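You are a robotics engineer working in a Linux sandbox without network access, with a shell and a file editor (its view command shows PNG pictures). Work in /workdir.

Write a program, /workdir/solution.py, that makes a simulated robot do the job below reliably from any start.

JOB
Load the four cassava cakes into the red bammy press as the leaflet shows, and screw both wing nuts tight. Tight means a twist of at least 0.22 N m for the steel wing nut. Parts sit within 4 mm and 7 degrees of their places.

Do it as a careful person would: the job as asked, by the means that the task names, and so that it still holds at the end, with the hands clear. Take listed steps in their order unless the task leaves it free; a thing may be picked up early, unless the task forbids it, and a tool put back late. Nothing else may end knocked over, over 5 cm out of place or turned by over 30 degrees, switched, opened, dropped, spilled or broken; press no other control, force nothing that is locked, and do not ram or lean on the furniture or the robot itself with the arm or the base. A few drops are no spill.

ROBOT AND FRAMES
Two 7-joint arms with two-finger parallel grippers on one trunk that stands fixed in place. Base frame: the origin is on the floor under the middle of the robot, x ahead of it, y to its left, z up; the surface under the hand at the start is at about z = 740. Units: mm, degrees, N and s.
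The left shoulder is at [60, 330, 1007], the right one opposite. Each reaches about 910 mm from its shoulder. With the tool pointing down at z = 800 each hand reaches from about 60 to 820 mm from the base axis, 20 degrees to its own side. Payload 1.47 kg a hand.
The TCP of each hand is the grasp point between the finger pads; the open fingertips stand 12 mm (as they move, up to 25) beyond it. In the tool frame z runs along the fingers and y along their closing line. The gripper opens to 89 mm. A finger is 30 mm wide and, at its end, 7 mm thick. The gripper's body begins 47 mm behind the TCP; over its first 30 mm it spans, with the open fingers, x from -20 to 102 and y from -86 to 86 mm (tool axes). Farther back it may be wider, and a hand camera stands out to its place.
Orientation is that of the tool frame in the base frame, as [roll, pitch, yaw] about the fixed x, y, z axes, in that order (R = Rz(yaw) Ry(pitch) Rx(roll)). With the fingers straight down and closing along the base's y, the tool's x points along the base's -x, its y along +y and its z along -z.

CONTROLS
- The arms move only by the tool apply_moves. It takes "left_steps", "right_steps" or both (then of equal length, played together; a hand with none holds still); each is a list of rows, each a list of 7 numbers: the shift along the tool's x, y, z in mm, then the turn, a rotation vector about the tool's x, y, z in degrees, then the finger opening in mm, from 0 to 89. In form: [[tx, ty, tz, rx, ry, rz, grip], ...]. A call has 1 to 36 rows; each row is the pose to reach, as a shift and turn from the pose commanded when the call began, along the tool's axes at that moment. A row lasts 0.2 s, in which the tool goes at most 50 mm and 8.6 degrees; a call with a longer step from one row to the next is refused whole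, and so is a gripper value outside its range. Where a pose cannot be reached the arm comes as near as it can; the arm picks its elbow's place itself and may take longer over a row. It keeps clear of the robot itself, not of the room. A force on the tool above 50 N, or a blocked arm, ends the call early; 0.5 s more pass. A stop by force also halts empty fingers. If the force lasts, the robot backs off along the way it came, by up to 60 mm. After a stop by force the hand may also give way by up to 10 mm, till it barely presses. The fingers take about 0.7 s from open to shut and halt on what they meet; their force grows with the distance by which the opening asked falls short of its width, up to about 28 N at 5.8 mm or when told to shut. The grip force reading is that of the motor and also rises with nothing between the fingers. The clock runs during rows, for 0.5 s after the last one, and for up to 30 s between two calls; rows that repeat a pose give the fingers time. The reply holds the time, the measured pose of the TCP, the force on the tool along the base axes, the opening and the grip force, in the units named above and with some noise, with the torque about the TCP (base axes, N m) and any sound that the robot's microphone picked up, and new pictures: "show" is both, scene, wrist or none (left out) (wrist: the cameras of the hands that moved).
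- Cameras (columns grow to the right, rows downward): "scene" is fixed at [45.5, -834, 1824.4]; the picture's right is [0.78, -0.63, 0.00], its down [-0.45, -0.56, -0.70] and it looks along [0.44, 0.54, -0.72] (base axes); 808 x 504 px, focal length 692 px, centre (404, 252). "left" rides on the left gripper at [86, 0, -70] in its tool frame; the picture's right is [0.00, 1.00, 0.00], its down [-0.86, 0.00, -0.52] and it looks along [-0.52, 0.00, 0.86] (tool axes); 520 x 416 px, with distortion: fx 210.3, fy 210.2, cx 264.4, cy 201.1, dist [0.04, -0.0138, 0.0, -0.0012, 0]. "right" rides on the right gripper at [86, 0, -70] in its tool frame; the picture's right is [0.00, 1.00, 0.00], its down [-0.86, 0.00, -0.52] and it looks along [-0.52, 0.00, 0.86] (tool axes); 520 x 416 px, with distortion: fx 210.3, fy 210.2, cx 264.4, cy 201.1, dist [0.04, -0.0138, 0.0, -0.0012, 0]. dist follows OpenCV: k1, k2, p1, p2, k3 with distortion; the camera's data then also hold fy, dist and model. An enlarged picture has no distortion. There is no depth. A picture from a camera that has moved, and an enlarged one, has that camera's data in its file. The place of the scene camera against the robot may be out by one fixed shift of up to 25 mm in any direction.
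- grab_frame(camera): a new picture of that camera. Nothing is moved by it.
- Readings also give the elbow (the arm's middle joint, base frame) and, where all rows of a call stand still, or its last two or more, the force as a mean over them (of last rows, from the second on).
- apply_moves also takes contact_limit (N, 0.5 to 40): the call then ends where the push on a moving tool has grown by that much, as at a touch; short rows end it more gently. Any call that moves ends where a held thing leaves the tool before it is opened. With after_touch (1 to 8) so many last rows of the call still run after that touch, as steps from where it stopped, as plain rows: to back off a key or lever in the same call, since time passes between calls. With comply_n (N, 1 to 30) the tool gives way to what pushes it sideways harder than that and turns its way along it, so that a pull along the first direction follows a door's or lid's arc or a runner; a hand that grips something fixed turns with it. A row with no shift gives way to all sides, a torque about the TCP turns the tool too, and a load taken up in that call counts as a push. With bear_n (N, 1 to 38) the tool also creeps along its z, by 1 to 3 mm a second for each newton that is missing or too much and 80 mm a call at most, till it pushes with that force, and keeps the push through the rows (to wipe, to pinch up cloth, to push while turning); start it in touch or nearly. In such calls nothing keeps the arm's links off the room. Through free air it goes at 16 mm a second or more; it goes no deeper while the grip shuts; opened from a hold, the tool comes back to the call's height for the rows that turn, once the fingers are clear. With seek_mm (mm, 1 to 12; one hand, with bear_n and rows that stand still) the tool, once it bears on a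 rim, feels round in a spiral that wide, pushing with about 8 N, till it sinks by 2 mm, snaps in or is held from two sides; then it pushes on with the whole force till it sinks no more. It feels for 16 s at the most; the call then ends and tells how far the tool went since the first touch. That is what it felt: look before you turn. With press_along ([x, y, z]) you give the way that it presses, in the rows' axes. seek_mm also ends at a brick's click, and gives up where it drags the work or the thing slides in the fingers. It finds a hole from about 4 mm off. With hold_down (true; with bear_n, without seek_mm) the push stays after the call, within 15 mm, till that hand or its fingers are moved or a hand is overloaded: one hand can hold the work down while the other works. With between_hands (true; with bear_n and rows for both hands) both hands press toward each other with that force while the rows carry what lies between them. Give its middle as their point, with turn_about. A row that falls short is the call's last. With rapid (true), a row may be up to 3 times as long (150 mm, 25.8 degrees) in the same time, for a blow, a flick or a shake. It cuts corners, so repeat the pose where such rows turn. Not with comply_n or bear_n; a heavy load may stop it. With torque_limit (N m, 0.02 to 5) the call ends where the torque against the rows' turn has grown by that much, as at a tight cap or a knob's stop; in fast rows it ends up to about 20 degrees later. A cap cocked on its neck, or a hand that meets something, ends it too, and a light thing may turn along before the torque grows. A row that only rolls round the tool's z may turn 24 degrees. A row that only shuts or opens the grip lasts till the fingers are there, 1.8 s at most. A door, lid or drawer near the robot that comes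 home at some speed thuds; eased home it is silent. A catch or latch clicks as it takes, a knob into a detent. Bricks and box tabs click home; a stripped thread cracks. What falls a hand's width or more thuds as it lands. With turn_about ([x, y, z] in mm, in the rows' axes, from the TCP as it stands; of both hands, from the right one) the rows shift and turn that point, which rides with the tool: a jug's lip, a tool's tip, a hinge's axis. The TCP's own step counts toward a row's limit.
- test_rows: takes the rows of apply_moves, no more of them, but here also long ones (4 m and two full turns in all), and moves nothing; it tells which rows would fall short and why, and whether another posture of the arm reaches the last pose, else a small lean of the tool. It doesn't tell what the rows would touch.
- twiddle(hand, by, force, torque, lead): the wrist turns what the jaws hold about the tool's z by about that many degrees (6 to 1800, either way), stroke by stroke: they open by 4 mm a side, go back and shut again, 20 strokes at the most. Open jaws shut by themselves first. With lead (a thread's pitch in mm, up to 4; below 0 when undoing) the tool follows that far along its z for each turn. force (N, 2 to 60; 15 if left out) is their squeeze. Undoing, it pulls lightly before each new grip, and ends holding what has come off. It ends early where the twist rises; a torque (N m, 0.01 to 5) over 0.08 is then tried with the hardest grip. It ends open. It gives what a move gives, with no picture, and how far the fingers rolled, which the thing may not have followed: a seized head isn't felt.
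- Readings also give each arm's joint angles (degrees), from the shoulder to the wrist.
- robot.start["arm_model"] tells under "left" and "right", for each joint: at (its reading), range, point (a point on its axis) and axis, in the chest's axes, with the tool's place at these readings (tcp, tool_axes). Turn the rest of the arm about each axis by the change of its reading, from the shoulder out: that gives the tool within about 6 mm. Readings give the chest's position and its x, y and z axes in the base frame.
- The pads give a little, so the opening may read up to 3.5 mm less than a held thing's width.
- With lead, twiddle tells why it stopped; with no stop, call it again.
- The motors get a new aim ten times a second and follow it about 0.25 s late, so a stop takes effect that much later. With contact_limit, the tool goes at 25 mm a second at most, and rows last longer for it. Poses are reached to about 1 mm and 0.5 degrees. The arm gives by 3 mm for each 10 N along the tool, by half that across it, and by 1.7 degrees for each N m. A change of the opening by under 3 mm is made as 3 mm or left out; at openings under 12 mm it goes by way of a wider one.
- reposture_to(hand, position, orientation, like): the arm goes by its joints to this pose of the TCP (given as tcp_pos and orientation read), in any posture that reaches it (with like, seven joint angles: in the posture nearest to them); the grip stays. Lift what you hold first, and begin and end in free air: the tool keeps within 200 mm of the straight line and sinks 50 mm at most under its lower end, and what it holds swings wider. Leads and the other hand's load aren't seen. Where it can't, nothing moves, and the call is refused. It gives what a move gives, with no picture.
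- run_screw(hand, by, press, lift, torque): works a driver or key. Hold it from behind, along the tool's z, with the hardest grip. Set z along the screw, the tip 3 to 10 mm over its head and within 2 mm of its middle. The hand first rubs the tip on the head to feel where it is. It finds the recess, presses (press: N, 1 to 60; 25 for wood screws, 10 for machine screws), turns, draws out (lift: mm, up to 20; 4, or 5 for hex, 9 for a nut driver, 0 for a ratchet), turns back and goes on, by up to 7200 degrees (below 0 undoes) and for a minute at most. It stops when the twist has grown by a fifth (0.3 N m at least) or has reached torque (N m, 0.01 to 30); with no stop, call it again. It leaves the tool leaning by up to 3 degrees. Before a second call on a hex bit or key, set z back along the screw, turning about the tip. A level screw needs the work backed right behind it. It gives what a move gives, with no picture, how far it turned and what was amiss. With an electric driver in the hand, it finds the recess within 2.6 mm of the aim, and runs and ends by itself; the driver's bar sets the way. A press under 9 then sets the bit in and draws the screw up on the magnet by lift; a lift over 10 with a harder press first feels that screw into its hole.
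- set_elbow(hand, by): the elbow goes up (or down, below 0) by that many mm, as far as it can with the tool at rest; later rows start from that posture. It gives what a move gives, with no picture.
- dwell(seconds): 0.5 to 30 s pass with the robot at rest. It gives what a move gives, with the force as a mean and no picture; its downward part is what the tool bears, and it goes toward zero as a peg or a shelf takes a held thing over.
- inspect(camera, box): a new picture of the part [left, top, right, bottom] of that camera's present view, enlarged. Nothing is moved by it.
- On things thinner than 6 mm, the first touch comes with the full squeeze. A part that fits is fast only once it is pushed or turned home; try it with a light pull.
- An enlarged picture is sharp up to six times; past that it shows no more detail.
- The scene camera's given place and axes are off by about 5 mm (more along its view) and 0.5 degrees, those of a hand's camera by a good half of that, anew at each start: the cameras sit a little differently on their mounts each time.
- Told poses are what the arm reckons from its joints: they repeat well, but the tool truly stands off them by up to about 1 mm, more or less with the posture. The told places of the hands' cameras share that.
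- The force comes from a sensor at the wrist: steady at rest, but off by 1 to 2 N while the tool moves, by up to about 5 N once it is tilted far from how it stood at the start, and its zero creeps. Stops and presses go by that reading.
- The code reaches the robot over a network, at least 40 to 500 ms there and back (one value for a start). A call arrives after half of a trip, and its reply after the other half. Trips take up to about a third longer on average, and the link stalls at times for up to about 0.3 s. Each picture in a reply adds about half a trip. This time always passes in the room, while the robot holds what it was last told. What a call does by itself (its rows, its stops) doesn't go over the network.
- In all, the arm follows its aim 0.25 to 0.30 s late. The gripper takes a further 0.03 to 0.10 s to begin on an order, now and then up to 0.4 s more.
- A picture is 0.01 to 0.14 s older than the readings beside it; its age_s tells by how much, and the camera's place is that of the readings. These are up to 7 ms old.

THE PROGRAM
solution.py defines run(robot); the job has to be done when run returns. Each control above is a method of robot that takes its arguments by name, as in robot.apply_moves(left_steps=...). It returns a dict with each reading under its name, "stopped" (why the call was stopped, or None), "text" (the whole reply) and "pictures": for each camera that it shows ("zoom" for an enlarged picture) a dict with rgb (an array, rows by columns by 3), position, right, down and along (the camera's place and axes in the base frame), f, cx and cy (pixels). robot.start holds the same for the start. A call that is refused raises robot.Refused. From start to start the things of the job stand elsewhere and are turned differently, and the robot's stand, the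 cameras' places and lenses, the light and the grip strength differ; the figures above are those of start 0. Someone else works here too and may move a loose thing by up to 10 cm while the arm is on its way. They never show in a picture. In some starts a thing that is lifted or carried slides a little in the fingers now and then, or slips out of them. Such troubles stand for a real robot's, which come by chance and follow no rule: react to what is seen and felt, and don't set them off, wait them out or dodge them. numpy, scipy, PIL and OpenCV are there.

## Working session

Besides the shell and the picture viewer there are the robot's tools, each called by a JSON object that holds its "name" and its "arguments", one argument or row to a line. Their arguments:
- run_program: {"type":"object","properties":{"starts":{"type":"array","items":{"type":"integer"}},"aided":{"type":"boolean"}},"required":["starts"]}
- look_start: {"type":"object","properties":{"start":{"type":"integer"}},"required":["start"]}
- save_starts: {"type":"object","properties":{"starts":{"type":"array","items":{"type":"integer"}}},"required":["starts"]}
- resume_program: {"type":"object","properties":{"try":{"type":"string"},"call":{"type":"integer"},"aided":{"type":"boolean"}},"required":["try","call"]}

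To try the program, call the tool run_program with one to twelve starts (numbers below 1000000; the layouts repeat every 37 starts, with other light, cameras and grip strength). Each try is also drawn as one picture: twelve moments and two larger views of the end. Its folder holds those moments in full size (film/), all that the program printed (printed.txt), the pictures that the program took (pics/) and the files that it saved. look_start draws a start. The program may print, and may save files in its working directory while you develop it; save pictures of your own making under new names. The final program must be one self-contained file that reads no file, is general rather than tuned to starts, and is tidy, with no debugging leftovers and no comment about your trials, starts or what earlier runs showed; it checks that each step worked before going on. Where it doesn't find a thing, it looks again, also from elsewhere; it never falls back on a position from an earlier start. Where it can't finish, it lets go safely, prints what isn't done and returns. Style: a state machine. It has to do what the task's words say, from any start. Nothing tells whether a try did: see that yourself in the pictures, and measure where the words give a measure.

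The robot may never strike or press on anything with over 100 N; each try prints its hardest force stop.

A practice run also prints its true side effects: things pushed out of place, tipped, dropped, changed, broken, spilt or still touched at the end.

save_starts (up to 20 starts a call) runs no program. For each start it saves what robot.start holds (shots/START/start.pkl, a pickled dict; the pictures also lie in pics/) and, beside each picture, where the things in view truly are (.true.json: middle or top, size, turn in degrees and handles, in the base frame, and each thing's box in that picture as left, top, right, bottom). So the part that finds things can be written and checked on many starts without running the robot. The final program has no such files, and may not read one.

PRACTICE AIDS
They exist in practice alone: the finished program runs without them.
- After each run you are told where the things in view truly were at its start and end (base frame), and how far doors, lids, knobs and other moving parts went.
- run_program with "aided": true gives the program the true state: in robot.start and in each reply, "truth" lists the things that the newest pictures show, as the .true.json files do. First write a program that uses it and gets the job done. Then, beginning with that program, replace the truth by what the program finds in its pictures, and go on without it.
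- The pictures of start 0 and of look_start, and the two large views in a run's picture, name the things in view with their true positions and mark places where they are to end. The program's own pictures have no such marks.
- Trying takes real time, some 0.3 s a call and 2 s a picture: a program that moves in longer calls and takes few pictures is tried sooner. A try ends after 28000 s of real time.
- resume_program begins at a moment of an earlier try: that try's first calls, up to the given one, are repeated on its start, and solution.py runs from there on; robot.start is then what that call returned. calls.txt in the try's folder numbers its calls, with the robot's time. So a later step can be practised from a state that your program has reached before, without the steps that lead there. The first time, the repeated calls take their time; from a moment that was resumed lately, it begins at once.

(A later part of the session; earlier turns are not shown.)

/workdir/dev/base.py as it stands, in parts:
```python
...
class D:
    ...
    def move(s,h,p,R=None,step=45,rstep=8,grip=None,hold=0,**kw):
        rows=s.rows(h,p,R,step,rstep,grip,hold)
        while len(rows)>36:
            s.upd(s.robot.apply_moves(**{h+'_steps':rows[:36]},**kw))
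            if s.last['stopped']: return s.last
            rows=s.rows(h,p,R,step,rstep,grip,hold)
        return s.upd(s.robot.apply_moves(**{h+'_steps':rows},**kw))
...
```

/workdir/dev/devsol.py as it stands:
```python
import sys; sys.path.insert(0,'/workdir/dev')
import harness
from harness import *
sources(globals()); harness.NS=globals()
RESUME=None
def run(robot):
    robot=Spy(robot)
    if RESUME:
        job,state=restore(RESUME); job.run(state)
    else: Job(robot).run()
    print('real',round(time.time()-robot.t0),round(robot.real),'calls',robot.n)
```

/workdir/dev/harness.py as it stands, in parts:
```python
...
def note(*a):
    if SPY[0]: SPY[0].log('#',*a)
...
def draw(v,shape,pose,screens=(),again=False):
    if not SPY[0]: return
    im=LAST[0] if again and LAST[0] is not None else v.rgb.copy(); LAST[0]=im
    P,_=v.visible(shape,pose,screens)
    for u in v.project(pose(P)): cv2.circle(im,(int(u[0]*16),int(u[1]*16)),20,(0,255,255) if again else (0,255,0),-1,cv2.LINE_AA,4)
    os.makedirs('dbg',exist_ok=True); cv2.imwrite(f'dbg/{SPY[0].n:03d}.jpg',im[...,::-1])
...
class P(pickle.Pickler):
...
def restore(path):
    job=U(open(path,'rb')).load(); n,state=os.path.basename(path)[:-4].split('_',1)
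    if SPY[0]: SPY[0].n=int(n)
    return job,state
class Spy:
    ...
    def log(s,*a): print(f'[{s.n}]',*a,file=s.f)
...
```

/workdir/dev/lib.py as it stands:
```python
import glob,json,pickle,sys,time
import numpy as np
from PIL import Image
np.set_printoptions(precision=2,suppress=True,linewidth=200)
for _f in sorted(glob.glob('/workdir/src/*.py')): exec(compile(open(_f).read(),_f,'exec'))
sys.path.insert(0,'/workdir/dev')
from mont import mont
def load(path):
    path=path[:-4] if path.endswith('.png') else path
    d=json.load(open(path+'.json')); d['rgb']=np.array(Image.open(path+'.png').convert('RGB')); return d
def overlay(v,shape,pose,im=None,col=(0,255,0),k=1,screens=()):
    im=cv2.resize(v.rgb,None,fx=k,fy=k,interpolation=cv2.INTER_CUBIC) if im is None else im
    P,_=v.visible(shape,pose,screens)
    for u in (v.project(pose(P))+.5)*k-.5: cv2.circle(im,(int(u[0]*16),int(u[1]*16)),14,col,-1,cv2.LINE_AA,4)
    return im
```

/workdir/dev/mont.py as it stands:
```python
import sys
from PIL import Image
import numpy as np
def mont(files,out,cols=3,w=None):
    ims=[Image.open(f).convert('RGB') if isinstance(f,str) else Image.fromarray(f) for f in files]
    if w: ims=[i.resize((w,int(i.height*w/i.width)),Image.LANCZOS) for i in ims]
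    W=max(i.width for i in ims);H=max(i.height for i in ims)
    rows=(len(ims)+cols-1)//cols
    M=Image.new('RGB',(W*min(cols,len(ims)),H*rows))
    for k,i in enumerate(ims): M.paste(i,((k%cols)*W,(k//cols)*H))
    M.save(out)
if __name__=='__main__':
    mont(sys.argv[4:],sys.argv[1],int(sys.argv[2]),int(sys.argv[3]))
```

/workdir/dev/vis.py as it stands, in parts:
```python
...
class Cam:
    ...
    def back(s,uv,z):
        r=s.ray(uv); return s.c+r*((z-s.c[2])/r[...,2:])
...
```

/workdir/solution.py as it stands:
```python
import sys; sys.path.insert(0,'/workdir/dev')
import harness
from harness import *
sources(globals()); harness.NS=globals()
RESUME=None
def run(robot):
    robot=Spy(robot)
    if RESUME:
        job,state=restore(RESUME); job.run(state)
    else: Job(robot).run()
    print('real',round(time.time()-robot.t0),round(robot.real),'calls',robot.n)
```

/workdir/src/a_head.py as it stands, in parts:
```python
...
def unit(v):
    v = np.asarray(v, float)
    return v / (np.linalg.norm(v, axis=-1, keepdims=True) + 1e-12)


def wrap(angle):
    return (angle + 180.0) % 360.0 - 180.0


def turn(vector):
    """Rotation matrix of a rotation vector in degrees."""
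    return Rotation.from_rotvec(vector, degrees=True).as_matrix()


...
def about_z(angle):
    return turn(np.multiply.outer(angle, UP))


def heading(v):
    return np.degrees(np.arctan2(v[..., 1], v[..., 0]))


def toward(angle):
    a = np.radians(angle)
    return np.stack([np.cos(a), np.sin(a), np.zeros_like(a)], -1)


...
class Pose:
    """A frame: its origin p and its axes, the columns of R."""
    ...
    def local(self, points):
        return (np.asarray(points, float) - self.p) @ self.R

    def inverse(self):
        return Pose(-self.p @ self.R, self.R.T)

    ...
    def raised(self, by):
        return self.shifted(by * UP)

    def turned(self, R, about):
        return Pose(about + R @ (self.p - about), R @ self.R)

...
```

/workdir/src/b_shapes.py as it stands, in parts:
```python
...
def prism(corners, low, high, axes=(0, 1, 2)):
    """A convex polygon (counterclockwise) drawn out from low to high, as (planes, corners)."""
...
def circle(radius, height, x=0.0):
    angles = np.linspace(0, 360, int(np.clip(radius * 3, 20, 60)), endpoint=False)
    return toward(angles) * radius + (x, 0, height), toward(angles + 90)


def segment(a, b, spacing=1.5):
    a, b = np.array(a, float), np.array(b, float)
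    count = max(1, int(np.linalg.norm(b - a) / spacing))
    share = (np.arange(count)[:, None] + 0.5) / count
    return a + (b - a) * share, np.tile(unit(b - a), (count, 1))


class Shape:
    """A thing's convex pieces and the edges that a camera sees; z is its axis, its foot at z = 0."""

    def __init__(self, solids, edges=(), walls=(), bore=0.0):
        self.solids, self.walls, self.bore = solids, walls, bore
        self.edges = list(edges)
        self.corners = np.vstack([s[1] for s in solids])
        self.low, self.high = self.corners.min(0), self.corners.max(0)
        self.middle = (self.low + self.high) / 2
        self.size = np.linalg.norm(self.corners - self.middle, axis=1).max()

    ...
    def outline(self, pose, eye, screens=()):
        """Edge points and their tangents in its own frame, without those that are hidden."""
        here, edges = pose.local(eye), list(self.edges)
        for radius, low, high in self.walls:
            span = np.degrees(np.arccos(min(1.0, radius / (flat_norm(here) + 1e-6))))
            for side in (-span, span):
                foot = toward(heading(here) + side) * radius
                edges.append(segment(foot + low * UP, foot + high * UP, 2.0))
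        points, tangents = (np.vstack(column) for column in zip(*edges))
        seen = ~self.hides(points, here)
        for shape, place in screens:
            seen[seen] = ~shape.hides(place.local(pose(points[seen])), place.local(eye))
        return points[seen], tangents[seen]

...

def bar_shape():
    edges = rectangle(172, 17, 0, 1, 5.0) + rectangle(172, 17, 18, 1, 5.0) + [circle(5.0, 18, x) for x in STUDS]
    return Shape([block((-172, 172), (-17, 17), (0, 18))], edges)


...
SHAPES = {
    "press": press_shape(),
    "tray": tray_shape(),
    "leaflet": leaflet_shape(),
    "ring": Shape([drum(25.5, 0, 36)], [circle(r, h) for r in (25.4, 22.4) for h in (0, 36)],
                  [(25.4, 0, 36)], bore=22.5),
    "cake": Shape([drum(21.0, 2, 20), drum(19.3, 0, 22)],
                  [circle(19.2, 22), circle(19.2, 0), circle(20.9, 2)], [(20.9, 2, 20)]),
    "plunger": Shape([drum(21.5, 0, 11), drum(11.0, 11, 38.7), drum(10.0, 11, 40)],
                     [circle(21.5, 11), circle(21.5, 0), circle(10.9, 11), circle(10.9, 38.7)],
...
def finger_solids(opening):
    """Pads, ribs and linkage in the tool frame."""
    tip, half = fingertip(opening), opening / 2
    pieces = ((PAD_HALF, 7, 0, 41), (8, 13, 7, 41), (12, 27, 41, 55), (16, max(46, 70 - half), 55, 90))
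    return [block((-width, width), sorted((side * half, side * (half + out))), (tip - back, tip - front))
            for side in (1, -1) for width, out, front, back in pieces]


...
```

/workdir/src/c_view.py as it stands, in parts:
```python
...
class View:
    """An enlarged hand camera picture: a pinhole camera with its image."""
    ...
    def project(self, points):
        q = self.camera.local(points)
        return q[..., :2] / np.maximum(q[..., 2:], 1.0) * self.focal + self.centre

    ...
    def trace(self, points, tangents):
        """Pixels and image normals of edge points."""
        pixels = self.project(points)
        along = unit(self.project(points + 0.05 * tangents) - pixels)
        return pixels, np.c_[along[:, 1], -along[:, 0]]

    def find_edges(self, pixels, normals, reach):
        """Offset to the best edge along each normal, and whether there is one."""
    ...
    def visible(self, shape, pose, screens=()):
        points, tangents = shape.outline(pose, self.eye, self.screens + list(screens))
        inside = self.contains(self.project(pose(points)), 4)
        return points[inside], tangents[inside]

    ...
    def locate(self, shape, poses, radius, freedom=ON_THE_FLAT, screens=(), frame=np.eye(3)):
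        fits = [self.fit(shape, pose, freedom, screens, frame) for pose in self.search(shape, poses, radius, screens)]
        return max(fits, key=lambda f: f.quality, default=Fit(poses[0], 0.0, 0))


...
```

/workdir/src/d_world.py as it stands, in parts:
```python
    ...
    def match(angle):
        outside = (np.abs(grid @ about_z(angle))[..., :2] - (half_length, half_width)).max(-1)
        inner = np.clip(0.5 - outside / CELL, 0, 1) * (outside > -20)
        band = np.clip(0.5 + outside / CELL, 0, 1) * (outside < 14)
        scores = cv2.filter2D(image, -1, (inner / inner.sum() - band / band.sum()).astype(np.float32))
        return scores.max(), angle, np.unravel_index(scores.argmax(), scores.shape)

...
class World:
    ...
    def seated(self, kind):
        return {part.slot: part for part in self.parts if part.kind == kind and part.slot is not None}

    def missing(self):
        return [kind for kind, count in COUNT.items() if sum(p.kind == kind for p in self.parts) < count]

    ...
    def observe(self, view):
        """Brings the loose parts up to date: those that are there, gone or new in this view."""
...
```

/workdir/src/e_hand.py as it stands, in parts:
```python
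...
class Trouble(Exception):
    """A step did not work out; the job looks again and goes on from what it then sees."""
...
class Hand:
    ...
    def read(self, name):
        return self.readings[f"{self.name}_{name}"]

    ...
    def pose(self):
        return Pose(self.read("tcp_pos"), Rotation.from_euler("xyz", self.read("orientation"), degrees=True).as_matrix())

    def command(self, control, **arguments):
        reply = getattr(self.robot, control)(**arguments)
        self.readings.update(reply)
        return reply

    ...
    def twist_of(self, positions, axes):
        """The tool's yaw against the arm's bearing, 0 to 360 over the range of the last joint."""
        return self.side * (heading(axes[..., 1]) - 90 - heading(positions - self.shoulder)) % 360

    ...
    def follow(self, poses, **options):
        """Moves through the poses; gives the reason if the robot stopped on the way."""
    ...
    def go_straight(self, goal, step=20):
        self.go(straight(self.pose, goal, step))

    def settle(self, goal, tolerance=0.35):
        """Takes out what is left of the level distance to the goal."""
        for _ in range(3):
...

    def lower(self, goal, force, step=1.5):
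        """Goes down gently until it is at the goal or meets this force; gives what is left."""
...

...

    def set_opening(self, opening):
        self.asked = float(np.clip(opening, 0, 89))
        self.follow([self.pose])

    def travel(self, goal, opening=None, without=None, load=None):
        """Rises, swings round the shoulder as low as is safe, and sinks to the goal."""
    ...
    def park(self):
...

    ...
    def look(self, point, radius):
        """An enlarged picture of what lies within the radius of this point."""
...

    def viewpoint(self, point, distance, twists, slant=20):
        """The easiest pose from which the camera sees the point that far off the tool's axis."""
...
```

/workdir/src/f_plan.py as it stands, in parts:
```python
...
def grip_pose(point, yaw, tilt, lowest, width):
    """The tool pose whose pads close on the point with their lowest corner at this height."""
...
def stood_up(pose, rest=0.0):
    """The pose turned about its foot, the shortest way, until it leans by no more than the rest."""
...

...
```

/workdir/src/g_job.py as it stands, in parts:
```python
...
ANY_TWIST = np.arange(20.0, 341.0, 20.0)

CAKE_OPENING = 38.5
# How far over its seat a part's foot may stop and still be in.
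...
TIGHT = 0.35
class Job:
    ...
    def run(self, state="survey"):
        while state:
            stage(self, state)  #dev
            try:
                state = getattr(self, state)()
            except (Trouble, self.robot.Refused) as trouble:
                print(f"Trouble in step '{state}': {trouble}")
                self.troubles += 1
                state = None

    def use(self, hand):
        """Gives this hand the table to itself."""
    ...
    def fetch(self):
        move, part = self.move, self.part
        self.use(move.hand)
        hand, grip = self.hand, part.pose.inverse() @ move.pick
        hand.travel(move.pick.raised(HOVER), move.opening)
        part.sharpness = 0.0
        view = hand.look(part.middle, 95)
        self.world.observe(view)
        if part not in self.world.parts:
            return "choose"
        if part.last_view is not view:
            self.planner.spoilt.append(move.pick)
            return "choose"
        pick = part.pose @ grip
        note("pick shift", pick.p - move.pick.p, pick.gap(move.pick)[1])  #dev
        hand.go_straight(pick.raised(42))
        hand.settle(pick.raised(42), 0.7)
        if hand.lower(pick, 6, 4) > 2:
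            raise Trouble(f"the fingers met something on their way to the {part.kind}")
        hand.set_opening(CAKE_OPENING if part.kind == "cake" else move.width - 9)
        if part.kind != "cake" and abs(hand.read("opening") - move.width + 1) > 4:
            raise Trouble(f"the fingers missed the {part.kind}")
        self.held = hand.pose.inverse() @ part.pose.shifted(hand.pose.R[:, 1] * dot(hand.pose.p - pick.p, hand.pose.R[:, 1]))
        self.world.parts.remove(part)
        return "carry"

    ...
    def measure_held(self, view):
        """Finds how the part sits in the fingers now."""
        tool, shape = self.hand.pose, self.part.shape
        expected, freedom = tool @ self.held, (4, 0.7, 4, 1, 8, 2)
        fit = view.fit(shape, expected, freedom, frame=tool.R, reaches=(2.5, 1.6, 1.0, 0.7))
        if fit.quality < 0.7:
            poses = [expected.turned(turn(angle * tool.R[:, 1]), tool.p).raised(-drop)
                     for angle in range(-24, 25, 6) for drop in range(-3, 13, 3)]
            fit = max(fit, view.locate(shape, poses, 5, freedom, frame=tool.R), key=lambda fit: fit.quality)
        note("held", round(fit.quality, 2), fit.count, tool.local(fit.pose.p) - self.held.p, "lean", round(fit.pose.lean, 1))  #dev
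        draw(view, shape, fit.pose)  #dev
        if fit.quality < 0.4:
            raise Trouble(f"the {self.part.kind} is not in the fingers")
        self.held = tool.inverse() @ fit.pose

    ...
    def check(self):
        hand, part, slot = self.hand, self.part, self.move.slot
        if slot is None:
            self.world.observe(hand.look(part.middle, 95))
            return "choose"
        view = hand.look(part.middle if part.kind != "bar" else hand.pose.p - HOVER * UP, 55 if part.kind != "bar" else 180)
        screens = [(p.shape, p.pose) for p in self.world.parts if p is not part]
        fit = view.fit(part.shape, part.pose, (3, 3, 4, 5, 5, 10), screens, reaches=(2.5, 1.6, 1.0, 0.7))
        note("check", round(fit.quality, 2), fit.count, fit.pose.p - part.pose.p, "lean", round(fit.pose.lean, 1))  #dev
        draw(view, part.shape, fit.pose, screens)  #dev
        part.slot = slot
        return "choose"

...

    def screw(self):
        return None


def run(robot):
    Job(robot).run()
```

View /tmp/m.png

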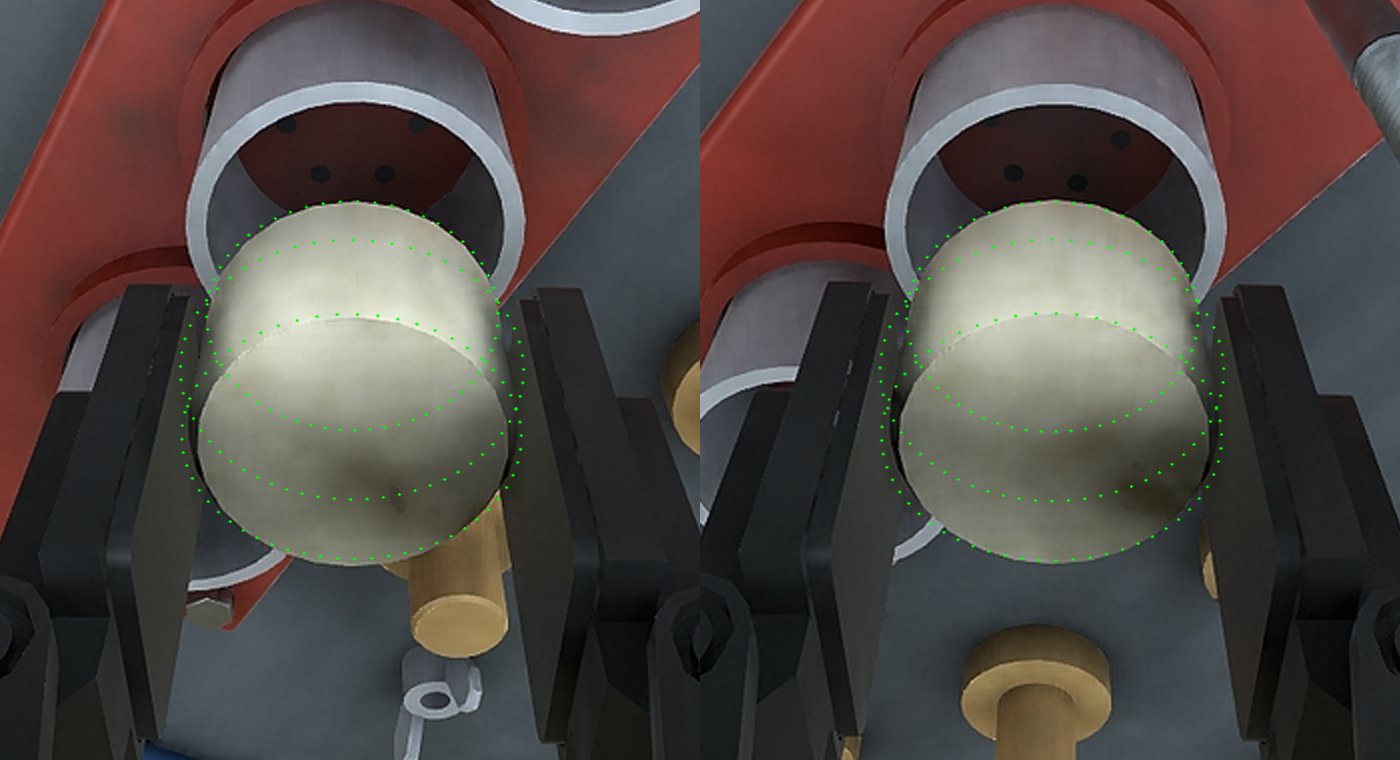

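```bash
cd /workdir; cat >> dev/lib.py <<'EOF'
import harness; harness.NS=globals()
def zooms(R):
    ns=[int(l[1:l.index(']')]) for l in open(R+'/log.txt') if ' inspect ' in l]
    return dict(zip(ns,sorted(glob.glob(R+'/pics/*_zoom.png'))))
def state_before(R,n):
    fs=[f for f in sorted(glob.glob(R+'/st/*.pkl'),key=os.path.getmtime) if int(os.path.basename(f).split('_')[0])<n]
    return harness.restore(fs[-1])[0]
def viewof(R,n,job=None):
    job=job or state_before(R,n); pic=load(zooms(R)[n]); pose=None
    import re
    name=None
    for l in open(R+'/log.txt'):
        k=int(l[1:l.index(']')])
        if k==n and ' inspect ' in l: name=l.split()[1]
    for l in open(R+'/log.txt'):
        k=int(l[1:l.index(']')])
        m=re.match(r'\[\d+\] '+name+r' .* t\d+ (\[.*?\]) (\[.*?\]) F .* op \S* (\S+) ',l)
        if m and k<n: pose=Pose(eval(m[1]),Rotation.from_euler('xyz',eval(m[2]),degrees=True).as_matrix()); op=float(m[3])
    h=[h for h in job.hands if h.name[0]==name][0]
    v=View(pic,h.correction,[(Shape(finger_solids(op)+PALM),pose)]); v.tool=pose; v.opening=op
    return v
import os
EOF
cat dev/dimfit.py; cat > /tmp/t1.py <<'EOF'
exec(open('/workdir/dev/lib.py').read())
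R='/workdir/runs/013_start0'; ims=[]
for n in (101,117,134):
    if n not in zooms(R): print(n,'no'); continue
    job=state_before(R,n); v=viewof(R,n,job); P=v.fit(SHAPES['cake'],job.part.pose,SLIDING).pose
    im=overlay(v,SHAPES['cake'],P,k=4); c=(v.project(P([0,0,11]))*4).astype(int)
    ims.append(im[c[1]-300:c[1]+300,c[0]-260:c[0]+260])
mont(ims,'/tmp/m.png',3)
EOF
python /tmp/t1.py
```

```text
exec(open('/workdir/dev/lib.py').read())
def dimfit(edgefun, x0, obs, reaches=(2.5,1.5,1.0,0.7,0.5), prior=None):
    """edgefun(x,k)->(shape,pose) for observation k"""
    x=np.array(x0,float)
    for reach in reaches:
        data=[]
        for k,v in enumerate(obs):
            sh,po=edgefun(x,k)
            here=po.local(v.eye)
            seen=~hidden(sh.points,here,sh.solids)&v.contains(v.project(po(sh.points)),4)
            px,n=v.trace(po(sh.points[seen]),sh.tangents[seen]@po.R.T)
            off,good=v.find_edges(px,n,max(2,round(reach*v.scale(po.p))))
            data.append((np.where(seen)[0][good],(px+off[:,None]*n)[good],n[good],v.scale(po.p)))
        def res(y):
            out=[]
            for k,v in enumerate(obs):
                sh,po=edgefun(y,k); i,e,n,s=data[k]
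                out.append(((v.project(po(sh.points[i]))-e)*n).sum(1)/s)
            out.append((y-x0)*(0.02 if prior is None else prior))
            return np.concatenate(out)
        r=least_squares(res,x,loss='cauchy',f_scale=0.2); x=r.x
        print(reach,x.round(2),np.median(np.abs(r.fun)).round(3),len(r.fun))
    return x
def circ(r,h,n=48):
    a=np.linspace(0,360,n,endpoint=False); return toward(a)*r+(0,0,h),toward(a+90)
def seg(a,b,n=6):
    a,b=np.array(a,float),np.array(b,float); s=(np.arange(n)[:,None]+.5)/n
    return a+(b-a)*s,np.tile(unit(b-a),(n,1))
```

View /tmp/m.png

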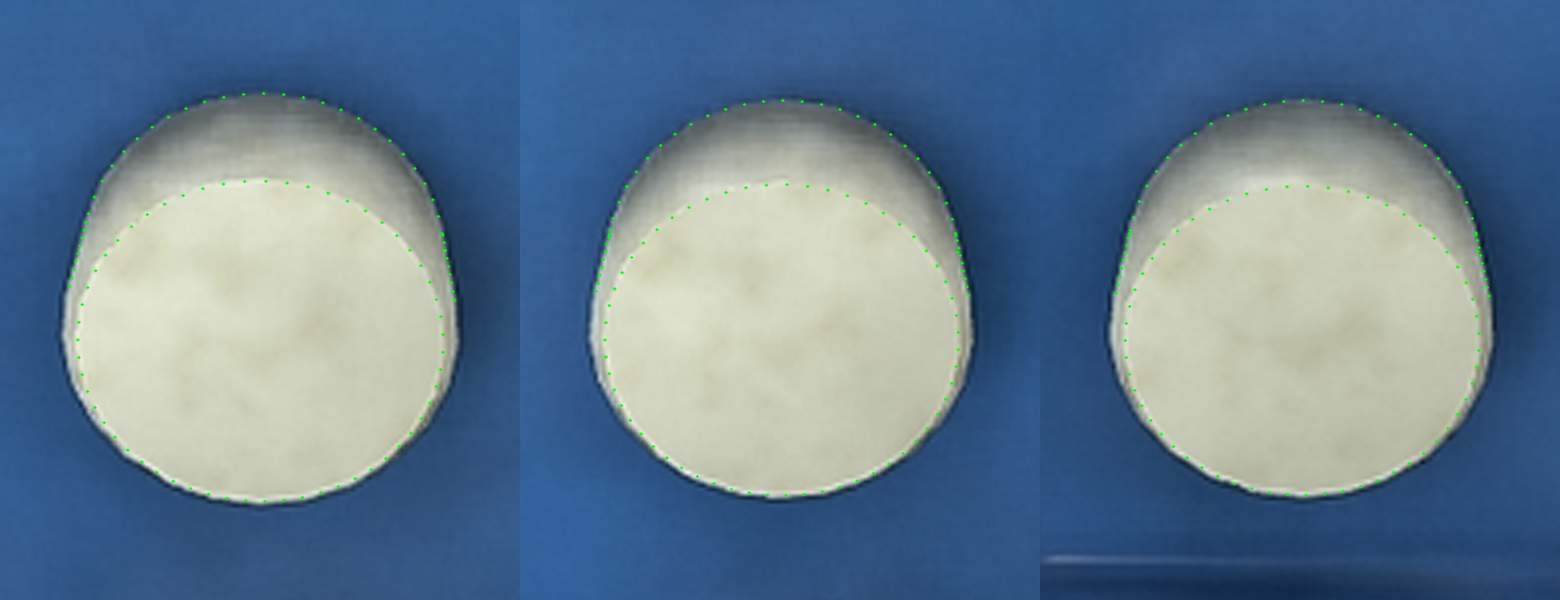

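```bash
cd /workdir; cat > /tmp/t1.py <<'EOF'
exec(open('/workdir/dev/lib.py').read())
R='/workdir/runs/013_start0'; ims=[]
def squeezed(sx,sy,sz=1):
    k=np.array([sx,sy,sz])
    sol=[prism(toward(np.arange(0.,360,15))[:,:2]*r*k[:2],a*sz,b*sz) for r,a,b in((21,2,20),(19.3,0,22))]
    ed=[(p*k,unit(t*k)) for p,t in (circle(19.2,22),circle(19.2,0),circle(20.9,2))]
    return Shape(sol,ed)
for n in (106,123,139,155):
    job=state_before(R,n); v=viewof(R,n,job); P=v.tool@job.held
    P=Pose(P.p,about_z(heading(v.tool.R[:,1])-90)); res=[]
    for sx in (0.98,1,1.02,1.04,1.06):
      for sy in np.arange(0.86,1.0,0.015):
       for sz in (1,1.04):
        sh=squeezed(sx,sy,sz); f=v.fit(sh,P,(4,1,4,.3,.3,.01),frame=v.tool.R,reaches=(2,1.2,.7))
        pts,tg=v.visible(sh,f.pose); px,nr=v.trace(f.pose(pts),tg@f.pose.R.T); off,g=v.find_edges(px,nr,4)
        res.append((np.mean(np.where(g,np.minimum(np.abs(off),2),2)),sx,round(sy,3),sz,f))
    res.sort(key=lambda r:r[0]); print(n,v.opening,[(round(r[0],2),)+r[1:4] for r in res[:4]],v.tool.local(res[0][4].pose.p)-job.held.p)
    sh=squeezed(*res[0][1:4]); f=v.fit(sh,P,(4,.7,4,1,8,.01),frame=v.tool.R,reaches=(2.5,1.6,1,.7)); print('   free',f.quality,f.pose.lean,v.tool.local(f.pose.p)-job.held.p)
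    im=overlay(v,sh,f.pose,k=2); c=(v.project(P([0,0,11]))*2).astype(int)
    ims.append(im[c[1]-200:c[1]+230,c[0]-200:c[0]+200])
mont(ims,'/tmp/m.png',4)
EOF
python /tmp/t1.py; grep -E "op 38.5" runs/013_start0/log.txt | awk '{for(i=1;i<=NF;i++) if($i=="op") print $1,$(i+2),$(i+3)}' | tr '\n' ';'
```

```text
106 37.4 [(np.float64(0.42), 1, np.float64(0.905), 1), (np.float64(0.43), 1.06, np.float64(0.95), 1.04), (np.float64(0.44), 1.02, np.float64(0.92), 1), (np.float64(0.45), 1.02, np.float64(0.935), 1.04)] [ 0.15  0.13 -1.15]
   free 0.9101123595505618 0.302165709441965 [ 0.09  0.19 -1.11]
123 38.1 [(np.float64(0.42), 1.04, np.float64(0.935), 1), (np.float64(0.44), 1.06, np.float64(0.965), 1.04), (np.float64(0.46), 1.02, np.float64(0.92), 1), (np.float64(0.47), 1.06, np.float64(0.95), 1)] [-2.26  0.31  1.93]
   free 0.9080459770114943 0.10307100464299122 [-2.23  0.31  1.92]
139 38.1 [(np.float64(0.92), 1.06, np.float64(0.935), 1), (np.float64(1.04), 1.06, np.float64(0.92), 1), (np.float64(1.05), 1.06, np.float64(0.95), 1), (np.float64(1.2), 1.06, np.float64(0.965), 1)] [-1.32  0.26  4.47]
   free 0.6547619047619048 0.5453410964002655 [-1.25  0.24  4.09]
155 38.5 [(np.float64(0.36), 1.06, np.float64(0.965), 1.04), (np.float64(0.44), 1.04, np.float64(0.95), 1), (np.float64(0.44), 1.02, np.float64(0.935), 1), (np.float64(0.45), 1, np.float64(0.92), 1)] [-4.46  0.26  4.83]
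   free 0.9425287356321839 0.14623878895570006 [-4.49  0.24  4.84]
[104] 37.4 3.1;[105] 37.4 3.3;[107] 37.4 2.5;[108] 37.4 2.6;[109] 37.4 3.1;[110] 37.4 3.3;[111] 37.4 3.3;[121] 38.1 2.8;[122] 38.1 2.7;[124] 38.1 2.3;[125] 38.1 3.0;[126] 38.1 2.8;[127] 38.1 3.1;[128] 38.1 2.8;[137] 38.5 2.6;[138] 38.1 2.1;[140] 38.1 2.5;[141] 38.1 2.3;[142] 38.1 2.7;[143] 38.1 3.0;[144] 38.1 2.4;[153] 38.5 2.5;[154] 38.5 2.5;[156] 38.5 2.1;[157] 38.5 2.3;[158] 38.5 2.5;[159] 38.5 2.0;[160] 38.1 2.2;
```

View /tmp/m.png

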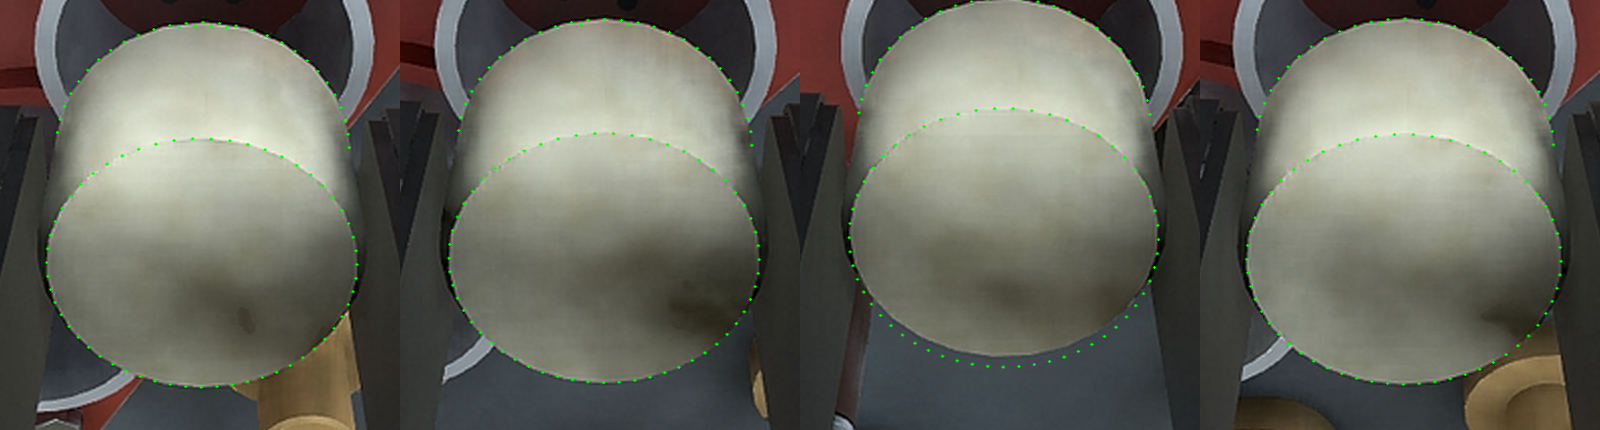

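```bash
cd /workdir; python - <<'EOF'
p='/workdir/src/b_shapes.py'; s=open(p).read()
s=s.replace('''def bar_shape():''','''def squeezed_cake_shape():
    """A cake between the fingers, which close along its y."""
    scale, outline = np.array([1.01, 0.92, 1.0]), toward(np.arange(0.0, 360.0, 15.0))
    solids = [prism((outline * radius * scale)[:, :2], low, high) for radius, low, high in ((21, 2, 20), (19.3, 0, 22))]
    circles = (circle(19.2, 22), circle(19.2, 0), circle(20.9, 2))
    return Shape(solids, [(points * scale, unit(tangents * scale)) for points, tangents in circles])


def bar_shape():''')
s=s.replace('''    "plunger": Shape(''','''    "squeezed cake": squeezed_cake_shape(),
    "plunger": Shape(''')
open(p,'w').write(s)
p='/workdir/src/g_job.py'; s=open(p).read()
s=s.replace('''        hand, grip = self.hand, part.pose.inverse() @ move.pick
''','''        if part.upright and part.kind not in ("nut", "bar"):
            part.pose = Pose(part.pose.p, about_z(heading(move.pick.R[:, 1]) - 90))
        hand, grip = self.hand, part.pose.inverse() @ move.pick
''')
a=s.index("        tool, shape = self.hand.pose, self.part.shape"); b=s.index('        note("held"')
s=s[:a]+'''        tool, shape = self.hand.pose, SHAPES["squeezed cake" if self.part.kind == "cake" else self.part.kind]
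        expected, freedom = tool @ self.held, (3, 0.7, 3, 1, 6, 0.1 if self.part.kind == "cake" else 2)
        fit = view.fit(shape, expected, freedom, frame=tool.R, reaches=(2.5, 1.6, 1.0, 0.7))
        if fit.quality < 0.8:
            poses = [expected.turned(turn(angle * tool.R[:, 1]), tool.p).raised(-drop)
                     for angle in range(-24, 25, 6) for drop in np.arange(0, 13, 1.5)]
            fit = max(fit, view.locate(shape, poses, 2, freedom, frame=tool.R), key=lambda fit: fit.quality)
'''+s[b:]
a=s.index("    def screw(self):"); b=s.index("def run(robot):")
s=s[:a]+'''    def over_nut(self, nut):
        """The hand and the upright tool pose for turning a nut, with room for the wrist to roll."""
        options = []
        for hand, way in product(self.hands, (90, -90)):
            tool = grip_pose(nut.pose((0, 0, HOLD["nut"][0])), heading(nut.pose.R[:, 0]) + way, 0,
                             nut.pose.p[2] + HOLD["nut"][1], HOLD["nut"][2])
            slack = min(hand.slack(tool.p, tool.R), hand.slack(tool.raised(HOVER).p, tool.R))
            cost = abs(hand.twist_of(tool.p, tool.R) - 180 - 80 * hand.side) + 200 * (hand is not self.hand)
            options.append((cost + 100 * max(0, 10 - slack), hand, tool))
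        return min(options, key=lambda option: option[0])[1:]

    def measure_nut(self, nut):
        view = self.hand.look(nut.middle, 40)
        poses = [Pose(nut.pose.p, about_z(angle)).raised(rise) for angle in range(0, 180, 10) for rise in (-2, 0, 2)]
        fit = view.locate(nut.shape, poses, 2, (1.5, 1.5, 3, 2, 2, 20))
        note("nut", round(fit.quality, 2), fit.count, fit.pose.p, round(heading(fit.pose.R[:, 0])), "lean", round(fit.pose.lean, 1))  #dev
        draw(view, nut.shape, fit.pose)  #dev
        nut.pose = stood_up(fit.pose)

    def turn_nut(self, slot, by):
        nut = self.world.seated("nut")[slot]
        hand, tool = self.over_nut(nut)
        self.use(hand)
        hand.travel(tool.raised(45), 52)
        self.measure_nut(nut)
        tool = self.over_nut(nut)[1]
        hand.travel(tool.raised(24))
        hand.settle(tool.raised(24))
        if hand.lower(tool, 5, 3) > 2:
            raise Trouble("the fingers met something on their way to the nut")
        reply = hand.command("twiddle", hand=hand.name, by=by, lead=THREAD_PITCH, torque=TIGHT)
        note(reply["text"][:400].replace("\\n", " | "))  #dev
        nut.pose = hand.pose @ tool.inverse() @ nut.pose
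        hand.go_straight(hand.pose.raised(45), 10)
        self.measure_nut(nut)

    def screw(self):
        for slot in (0, 1):
            self.turn_nut(slot, 1440)
        return "tighten"

    def tighten(self):
        for slot in (1, 0, 1, 0):
            self.turn_nut(slot, 1440)
        for hand in self.hands:
            hand.park()
        return None


'''+s[b:]
open(p,'w').write(s)
EOF
cat > dev/res.sh <<'EOF'
#!/bin/bash
# res.sh [pickle]  -> writes the dev solution.py, resuming from that state
if [ -n "$1" ]; then sed "s#^RESUME=None#RESUME='$(realpath $1)'#" /workdir/dev/devsol.py > /workdir/solution.py; else cp /workdir/dev/devsol.py /workdir/solution.py; fi; grep ^RESUME /workdir/solution.py
EOF
chmod +x dev/res.sh; dev/res.sh runs/013_start0/st/099_choose.pkl; sed -n '97,101p' runs/013_start0/calls.txt | cut -c1-100
```

```text
RESUME='/workdir/runs/013_start0/st/099_choose.pkl'
97 208.0 s apply_moves
98 209.6 s apply_moves
99 209.8 s inspect
100 214.0 s apply_moves
101 214.2 s inspect
```

{"name": "resume_program", "arguments": {
  "try": "013_start0",
  "call": 99,
  "aided": true
}}

```text
start 0: the program ran to its end; ended at 251 s after 22 calls; force stops 0; side effects: bam cake is still touched; picture: runs/014_start0/film.png
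truly, at the start (base frame, mm): press ring middle [602.0, 244.0, 758.0], turned 135.0 degrees; cassava cake middle [616.0, -384.0, 755.0], turned -90.0 degrees; wooden plunger middle [659.0, 132.0, 760.0], turned -44.0 degrees; press ring middle [437.0, 197.0, 758.0], turned -73.0 degrees; cassava cake middle [616.0, -464.0, 755.0], turned -90.0 degrees; wooden plunger middle [722.0, -33.0, 760.0], turned -78.0 degrees; press ring middle [707.0, 251.0, 758.0], turned 71.0 degrees; cassava cake middle [696.0, -384.0, 755.0], turned -90.0 degrees; wooden plunger middle [711.0, -121.0, 760.0], turned -113.0 degrees; press ring middle [498.0, 281.0, 758.0], turned -44.0 degrees; cassava cake middle [696.0, -464.0, 755.0], turned -90.0 degrees; wooden plunger middle [673.0, -193.0, 760.0], turned -79.0 degrees; press bar middle [467.0, -141.0, 749.0], turned -91.0 degrees; steel wing nut middle [728.0, 122.0, 751.0], turned -105.0 degrees; steel wing nut middle [708.0, -256.0, 751.0], turned -90.0 degrees
truly, at the end (base frame, mm): press ring middle [593.0, 29.0, 778.0], turned 115.0 degrees; cassava cake middle [592.0, -104.0, 771.0], turned -58.0 degrees; wooden plunger middle [659.0, 132.0, 760.0], turned -44.0 degrees; press ring middle [593.0, -104.0, 778.0], turned -103.0 degrees; cassava cake middle [616.0, -464.0, 755.0], turned -90.0 degrees; wooden plunger middle [722.0, -33.0, 760.0], turned -78.0 degrees; press ring middle [593.0, -170.0, 778.0], turned 41.0 degrees; cassava cake middle [696.0, -384.0, 768.0], turned -90.0 degrees; wooden plunger middle [711.0, -121.0, 760.0], turned -113.0 degrees; press ring middle [593.0, -37.0, 778.0], turned -74.0 degrees; cassava cake middle [696.0, -464.0, 755.0], turned -90.0 degrees; wooden plunger middle [673.0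, -193.0, 760.0], turned -79.0 degrees; press bar middle [467.0, -141.0, 749.0], turned -91.0 degrees; steel wing nut middle [728.0, 122.0, 751.0], turned -105.0 degrees; steel wing nut middle [708.0, -256.0, 751.0], turned -90.0 degrees; blue enamel tray middle [656.0, -424.0, 746.0], turned -90.0 degrees
Trouble in step 'carry': stopped in row 1 (right hand): the held thing left the tool; the commanded pose is now the measured one
real 35 33 calls 121
```

```bash
cd /workdir; cut -c1-210 runs/014_start0/log.txt
```

```text
[99] == choose real 0
[99] # move cake right 1 16 [ 618.01 -383.69  755.  ] tilt 0 0
[99] == fetch real 0
[100] r apply 16  t214 [618.9, -383.8, 846.5] [-179.6, 0.0, 90.3] F [-0.4, 0.1, 0.5] op 56.0 55.6 0.0 q [-19, 26, 15, 104, -8, 52, -90] 
[101] r inspect [122, 80, 402, 304]
[101] # pick shift [-1.54  0.17  0.  ] 0.00015329703782738908
[102] r apply 3  t216 [616.4, -383.5, 819.6] [179.8, -0.1, 89.8] F [-0.2, -0.2, 0.6] op 56.0 55.6 0.0 q [-19, 28, 14, 106, -9, 47, -89] 
[103] r apply 11 {'contact_limit': 6} t219 [616.1, -383.2, 776.4] [179.9, -0.1, 89.8] F [-0.2, 0.2, 0.4] op 56.0 55.6 0.0 q [-18, 32, 14, 107, -11, 42, -88] 
[104] r apply 1  t220 [616.4, -383.2, 777.0] [179.8, -0.1, 89.8] F [-0.1, 0.0, 1.4] op 38.5 37.4 3.4 q [-18, 32, 14, 107, -11, 42, -88] 
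[104] == carry real 8
[105] r apply 20  t225 [592.2, -102.7, 849.8] [-179.8, -0.1, 119.9] F [-0.1, -0.2, 0.2] op 38.5 37.4 2.7 q [-1, 31, 29, 99, -18, 55, -86] 
[105] == set_in real 13
[106] r inspect [152, 149, 372, 325]
[106] # held 0.88 89 [-1.18  0.04  0.54] lean 0.5
[106] # target 0.86 148 [ 0.5  -0.06  0.55]
[107] r apply 4  t227 [592.8, -103.2, 833.5] [179.7, -0.3, 119.9] F [0.2, -0.4, 0.1] op 38.5 37.4 2.4 q [-1, 32, 28, 100, -18, 52, -85] 
[108] r apply 2  t228 [593.5, -101.9, 833.3] [179.9, -0.8, 119.9] F [0.3, -0.2, 0.3] op 38.5 37.4 2.8 q [-1, 33, 28, 99, -18, 53, -86] 
[109] r apply 2  t230 [592.6, -101.9, 832.9] [-179.8, -0.1, 119.9] F [0.1, 0.1, 0.1] op 38.5 37.4 3.0 q [-1, 33, 28, 99, -18, 53, -85] 
[110] r apply 2  t231 [593.2, -102.3, 832.9] [179.9, -0.8, 119.9] F [-0.2, 0.1, 0.2] op 38.5 37.4 3.5 q [-1, 33, 28, 99, -18, 52, -86] 
[111] r apply 16 {'contact_limit': 2.5} t235 [593.2, -102.6, 822.3] [179.7, -0.3, 119.9] F [-0.1, -0.2, 0.3] op 38.5 37.4 3.4 q [-1, 33, 28, 100, -19, 51, -85] 
[111] # lowered: left 0.2 lift 28.0 off [ 0.23 -0.36  0.19]
[111] == release real 23
[112] r apply 1  t236 [593.3, -102.6, 822.4] [179.7, -0.3, 119.9] F [0.0, -0.4, 0.8] op 50.0 50.4 0.0 q [-1, 33, 28, 100, -19, 51, -85] 
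[113] r apply 5  t238 [592.8, -102.4, 834.1] [179.7, -0.3, 119.9] F [-0.6, -0.1, 0.2] op 50.0 50.4 0.1 q [-1, 32, 28, 100, -18, 52, -85] 
[114] r apply 4  t239 [593.0, -102.1, 892.2] [179.7, -0.3, 119.9] F [-0.1, -0.2, 0.5] op 50.0 50.4 0.1 q [-2, 28, 30, 96, -15, 60, -87] 
[114] == check real 26
[115] r inspect [191, 124, 331, 236]
[115] # check 0.63 46 [-2.43 -0.44  0.8 ] lean 5.3
[115] == choose real 27
[115] # move cake right 3 16 [ 696.48 -384.1   755.  ] tilt 0 0
[115] == fetch real 27
[116] r apply 12  t243 [697.2, -384.3, 846.7] [180.0, -0.3, 90.2] F [-0.1, -0.4, 0.6] op 56.0 56.3 0.1 q [-17, 41, 17, 80, -12, 61, -88] 
[117] r inspect [121, 81, 401, 305]
[117] # pick shift [0.15 0.38 0.  ] 6.213592856409435e-05
[118] r apply 3  t245 [697.0, -384.0, 819.1] [-179.9, 0.4, 89.7] F [0.0, 0.1, 0.3] op 56.0 56.3 0.0 q [-16, 43, 16, 81, -14, 58, -87] 
[119] r apply 11 {'contact_limit': 6} t248 [696.3, -383.4, 777.4] [179.8, 0.0, 90.2] F [-0.2, -0.2, 0.6] op 56.0 56.3 0.1 q [-17, 46, 16, 83, -14, 52, -87] 
[120] r apply 1  t250 [695.8, -383.8, 777.7] [179.8, 0.0, 90.2] F [-0.1, 0.6, 0.4] op 38.5 35.7 0.0 q [-17, 46, 16, 83, -14, 52, -87] 
[120] == carry real 34
[121] r apply 20  t251 [695.5, -383.6, 788.6] [-179.9, -0.2, 90.2] F [-0.1, -0.2, 0.2] op 38.5 39.2 1.2 q [-17, 46, 16, 82, -14, 54, -87] stopped in row 1 (right hand): the held thing left the tool; the command
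```

```bash
cd /workdir; python - <<'EOF'
p='/workdir/src/b_shapes.py'; s=open(p).read()
s=s.replace('''    def __init__(self, solids, edges=(), walls=(), bore=0.0):
        self.solids, self.walls, self.bore = solids, walls, bore''','''    def __init__(self, solids, edges=(), walls=(), bore=0.0, rounded=False):
        self.solids, self.walls, self.bore, self.rounded = solids, walls, bore, rounded''')
s=s.replace('''                edges.append(segment(foot + low * UP, foot + high * UP, 2.0))
''','''                edges.append(segment(foot + low * UP, foot + high * UP, 2.0))
            if self.rounded:
                points, tangents = circle(radius, high)
                far = np.abs(wrap(heading(points) - heading(here))) > span
                edges.append((points[far], tangents[far]))
''')
s=s.replace('''[(20.9, 2, 20)]),''','''[(20.9, 2, 20)], rounded=True),''')
open(p,'w').write(s)
EOF
cat > /tmp/t1.py <<'EOF'
exec(open('/workdir/dev/lib.py').read())
ims=[]
for R,n in [('014',115)]+[('013',k) for k in (115,132,148,164)]:
    R=glob.glob(f'/workdir/runs/{R}*')[0]
    job=state_before(R,n); v=viewof(R,n,job); part=job.part
    sc=[(p.shape,p.pose) for p in job.world.parts if p is not part]
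    f=v.locate(SHAPES['cake'],[part.pose],2,(2,2,1,1,1,.01),sc); print(n,f.quality,f.count,f.pose.p-part.pose.p)
    im=overlay(v,SHAPES['cake'],f.pose,k=2,screens=sc); c=(v.project(f.pose([0,0,25]))*2).astype(int)
    ims.append(im[c[1]-260:c[1]+260,c[0]-260:c[0]+260])
mont(ims,'/tmp/m.png',3)
EOF
python /tmp/t1.py
```

```text
115 0.1044776119402985 67 [1.25 1.35 0.34]
115 0.8947368421052632 95 [-0.86  1.73  0.84]
132 0.1896551724137931 58 [ 1.3   0.26 -0.29]
148 0.631578947368421 114 [-0.31  0.26  0.67]
164 0.6037735849056604 106 [-0.05 -2.57  0.24]
```

View /tmp/m.png

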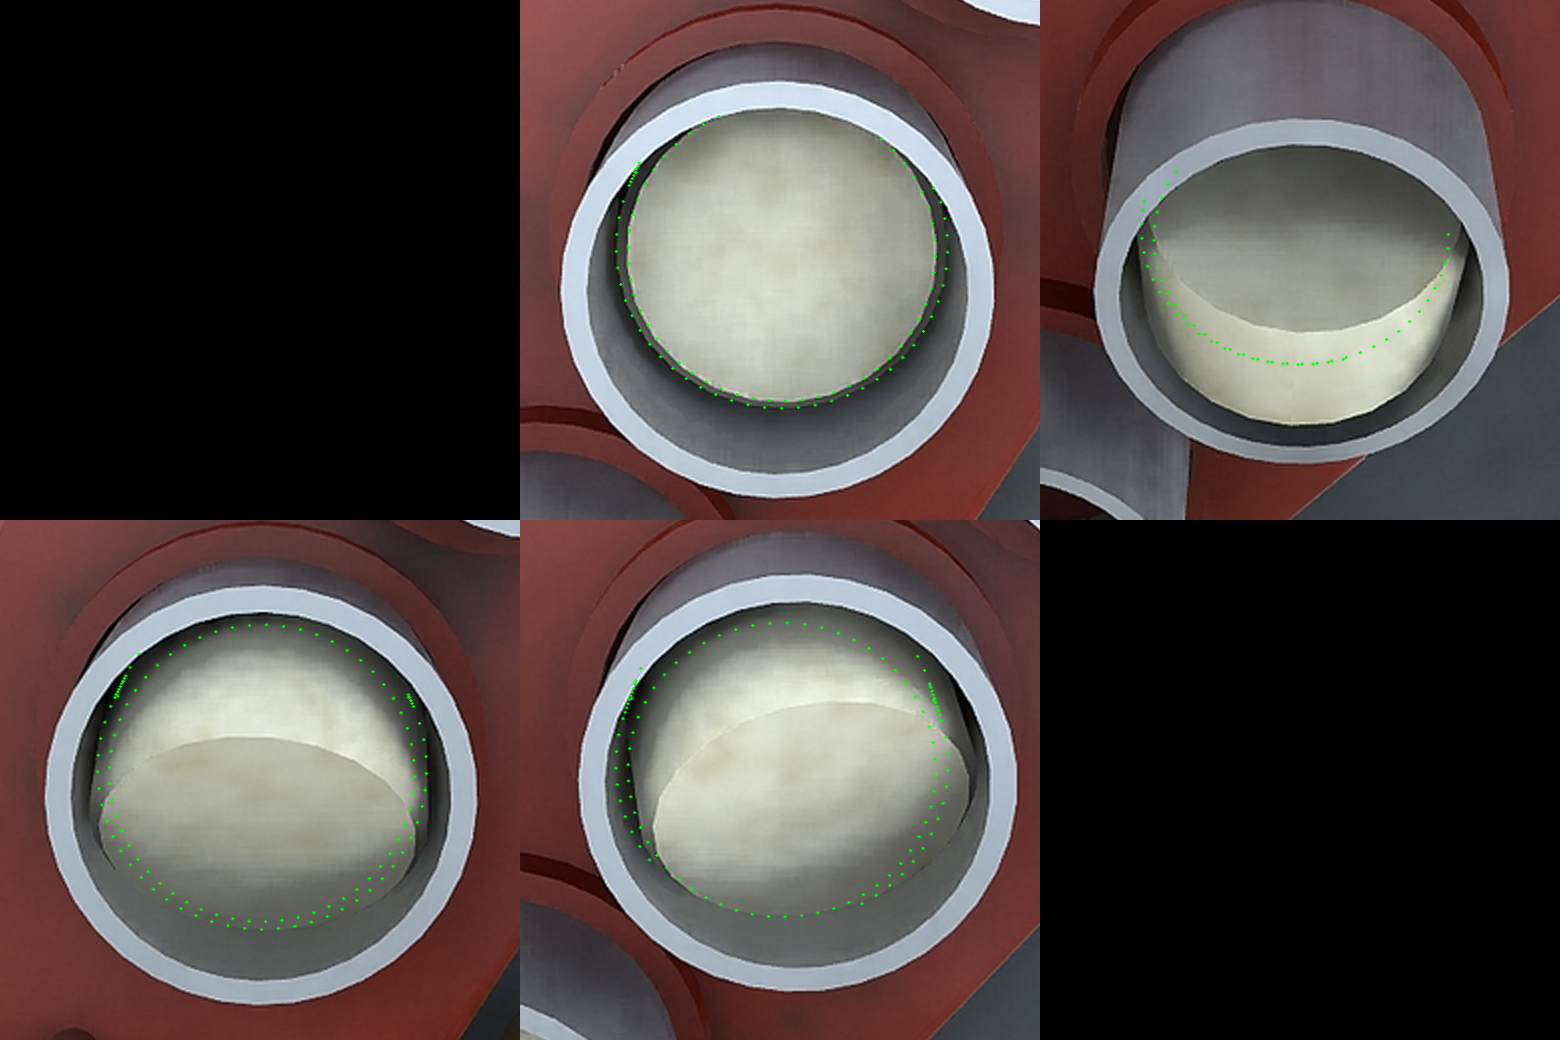

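```bash
cd /workdir; python - <<'EOF'
p='/workdir/dev/lib.py'; s=open(p).read()
s=s.replace("return dict(zip(ns,sorted(glob.glob(R+'/pics/*_zoom.png'))))","return dict(zip(ns[::-1],sorted(glob.glob(R+'/pics/*_zoom.png'),key=lambda f:int(os.path.basename(f).split('_')[0]))[::-1]))")
open(p,'w').write(s)
p='/workdir/src/e_hand.py'; s=open(p).read()
s=s.replace('''    def set_opening(self, opening):
        self.asked = float(np.clip(opening, 0, 89))
        self.follow([self.pose])''','''    def set_opening(self, opening, rows=1):
        self.asked = float(np.clip(opening, 0, 89))
        self.follow([self.pose] * rows)''')
open(p,'w').write(s)
p='/workdir/src/g_job.py'; s=open(p).read()
s=s.replace("CAKE_OPENING = 38.5","CAKE_OPENING = 37.0")
s=s.replace('''        hand.set_opening(CAKE_OPENING if part.kind == "cake" else move.width - 9)
''','''        hand.set_opening(CAKE_OPENING if part.kind == "cake" else move.width - 9, rows=3)
''')
s=s.replace('''                state = None

    def use''','''                state = "recover" if self.troubles < 6 else None

    def recover(self):
        """Looks whether the part is still in the fingers, and draws back."""
        hand = self.hand
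        if self.held is not None:
            try:
                hand.go_straight(hand.pose.raised(15), 8)
                self.measure_held(hand.look((hand.pose @ self.held).p, 60))
                return "carry"
            except Trouble:
                self.lost, self.held = (hand.pose @ self.held).p, None
        hand.set_opening(self.move.opening)
        hand.go_straight(hand.pose.raised(HOVER), 10)
        return "search"

    def search(self):
        hand, point = self.hand, np.array([*self.hand.pose.p[:2], TABLE])
        pose = hand.viewpoint(point, 300, ANY_TWIST, 20)
        if pose:
            hand.travel(pose, 89)
            self.world.observe(hand.look(point, 150))
        note("missing", self.world.missing())  #dev
        return "choose"

    def use''')
s=s.replace('''        if part not in self.world.parts:
            return "choose"''','''        if part not in self.world.parts:
            return "search" if self.world.missing() else "choose"''')
s=s.replace('''        fit = view.fit(part.shape, part.pose, (3, 3, 4, 5, 5, 10), screens, reaches=(2.5, 1.6, 1.0, 0.7))
''','''        fit = view.locate(part.shape, [part.pose], 2, (2, 2, 1.5, 1, 1, 10), screens)
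''')
open(p,'w').write(s)
EOF
```

```text
(no output)
```

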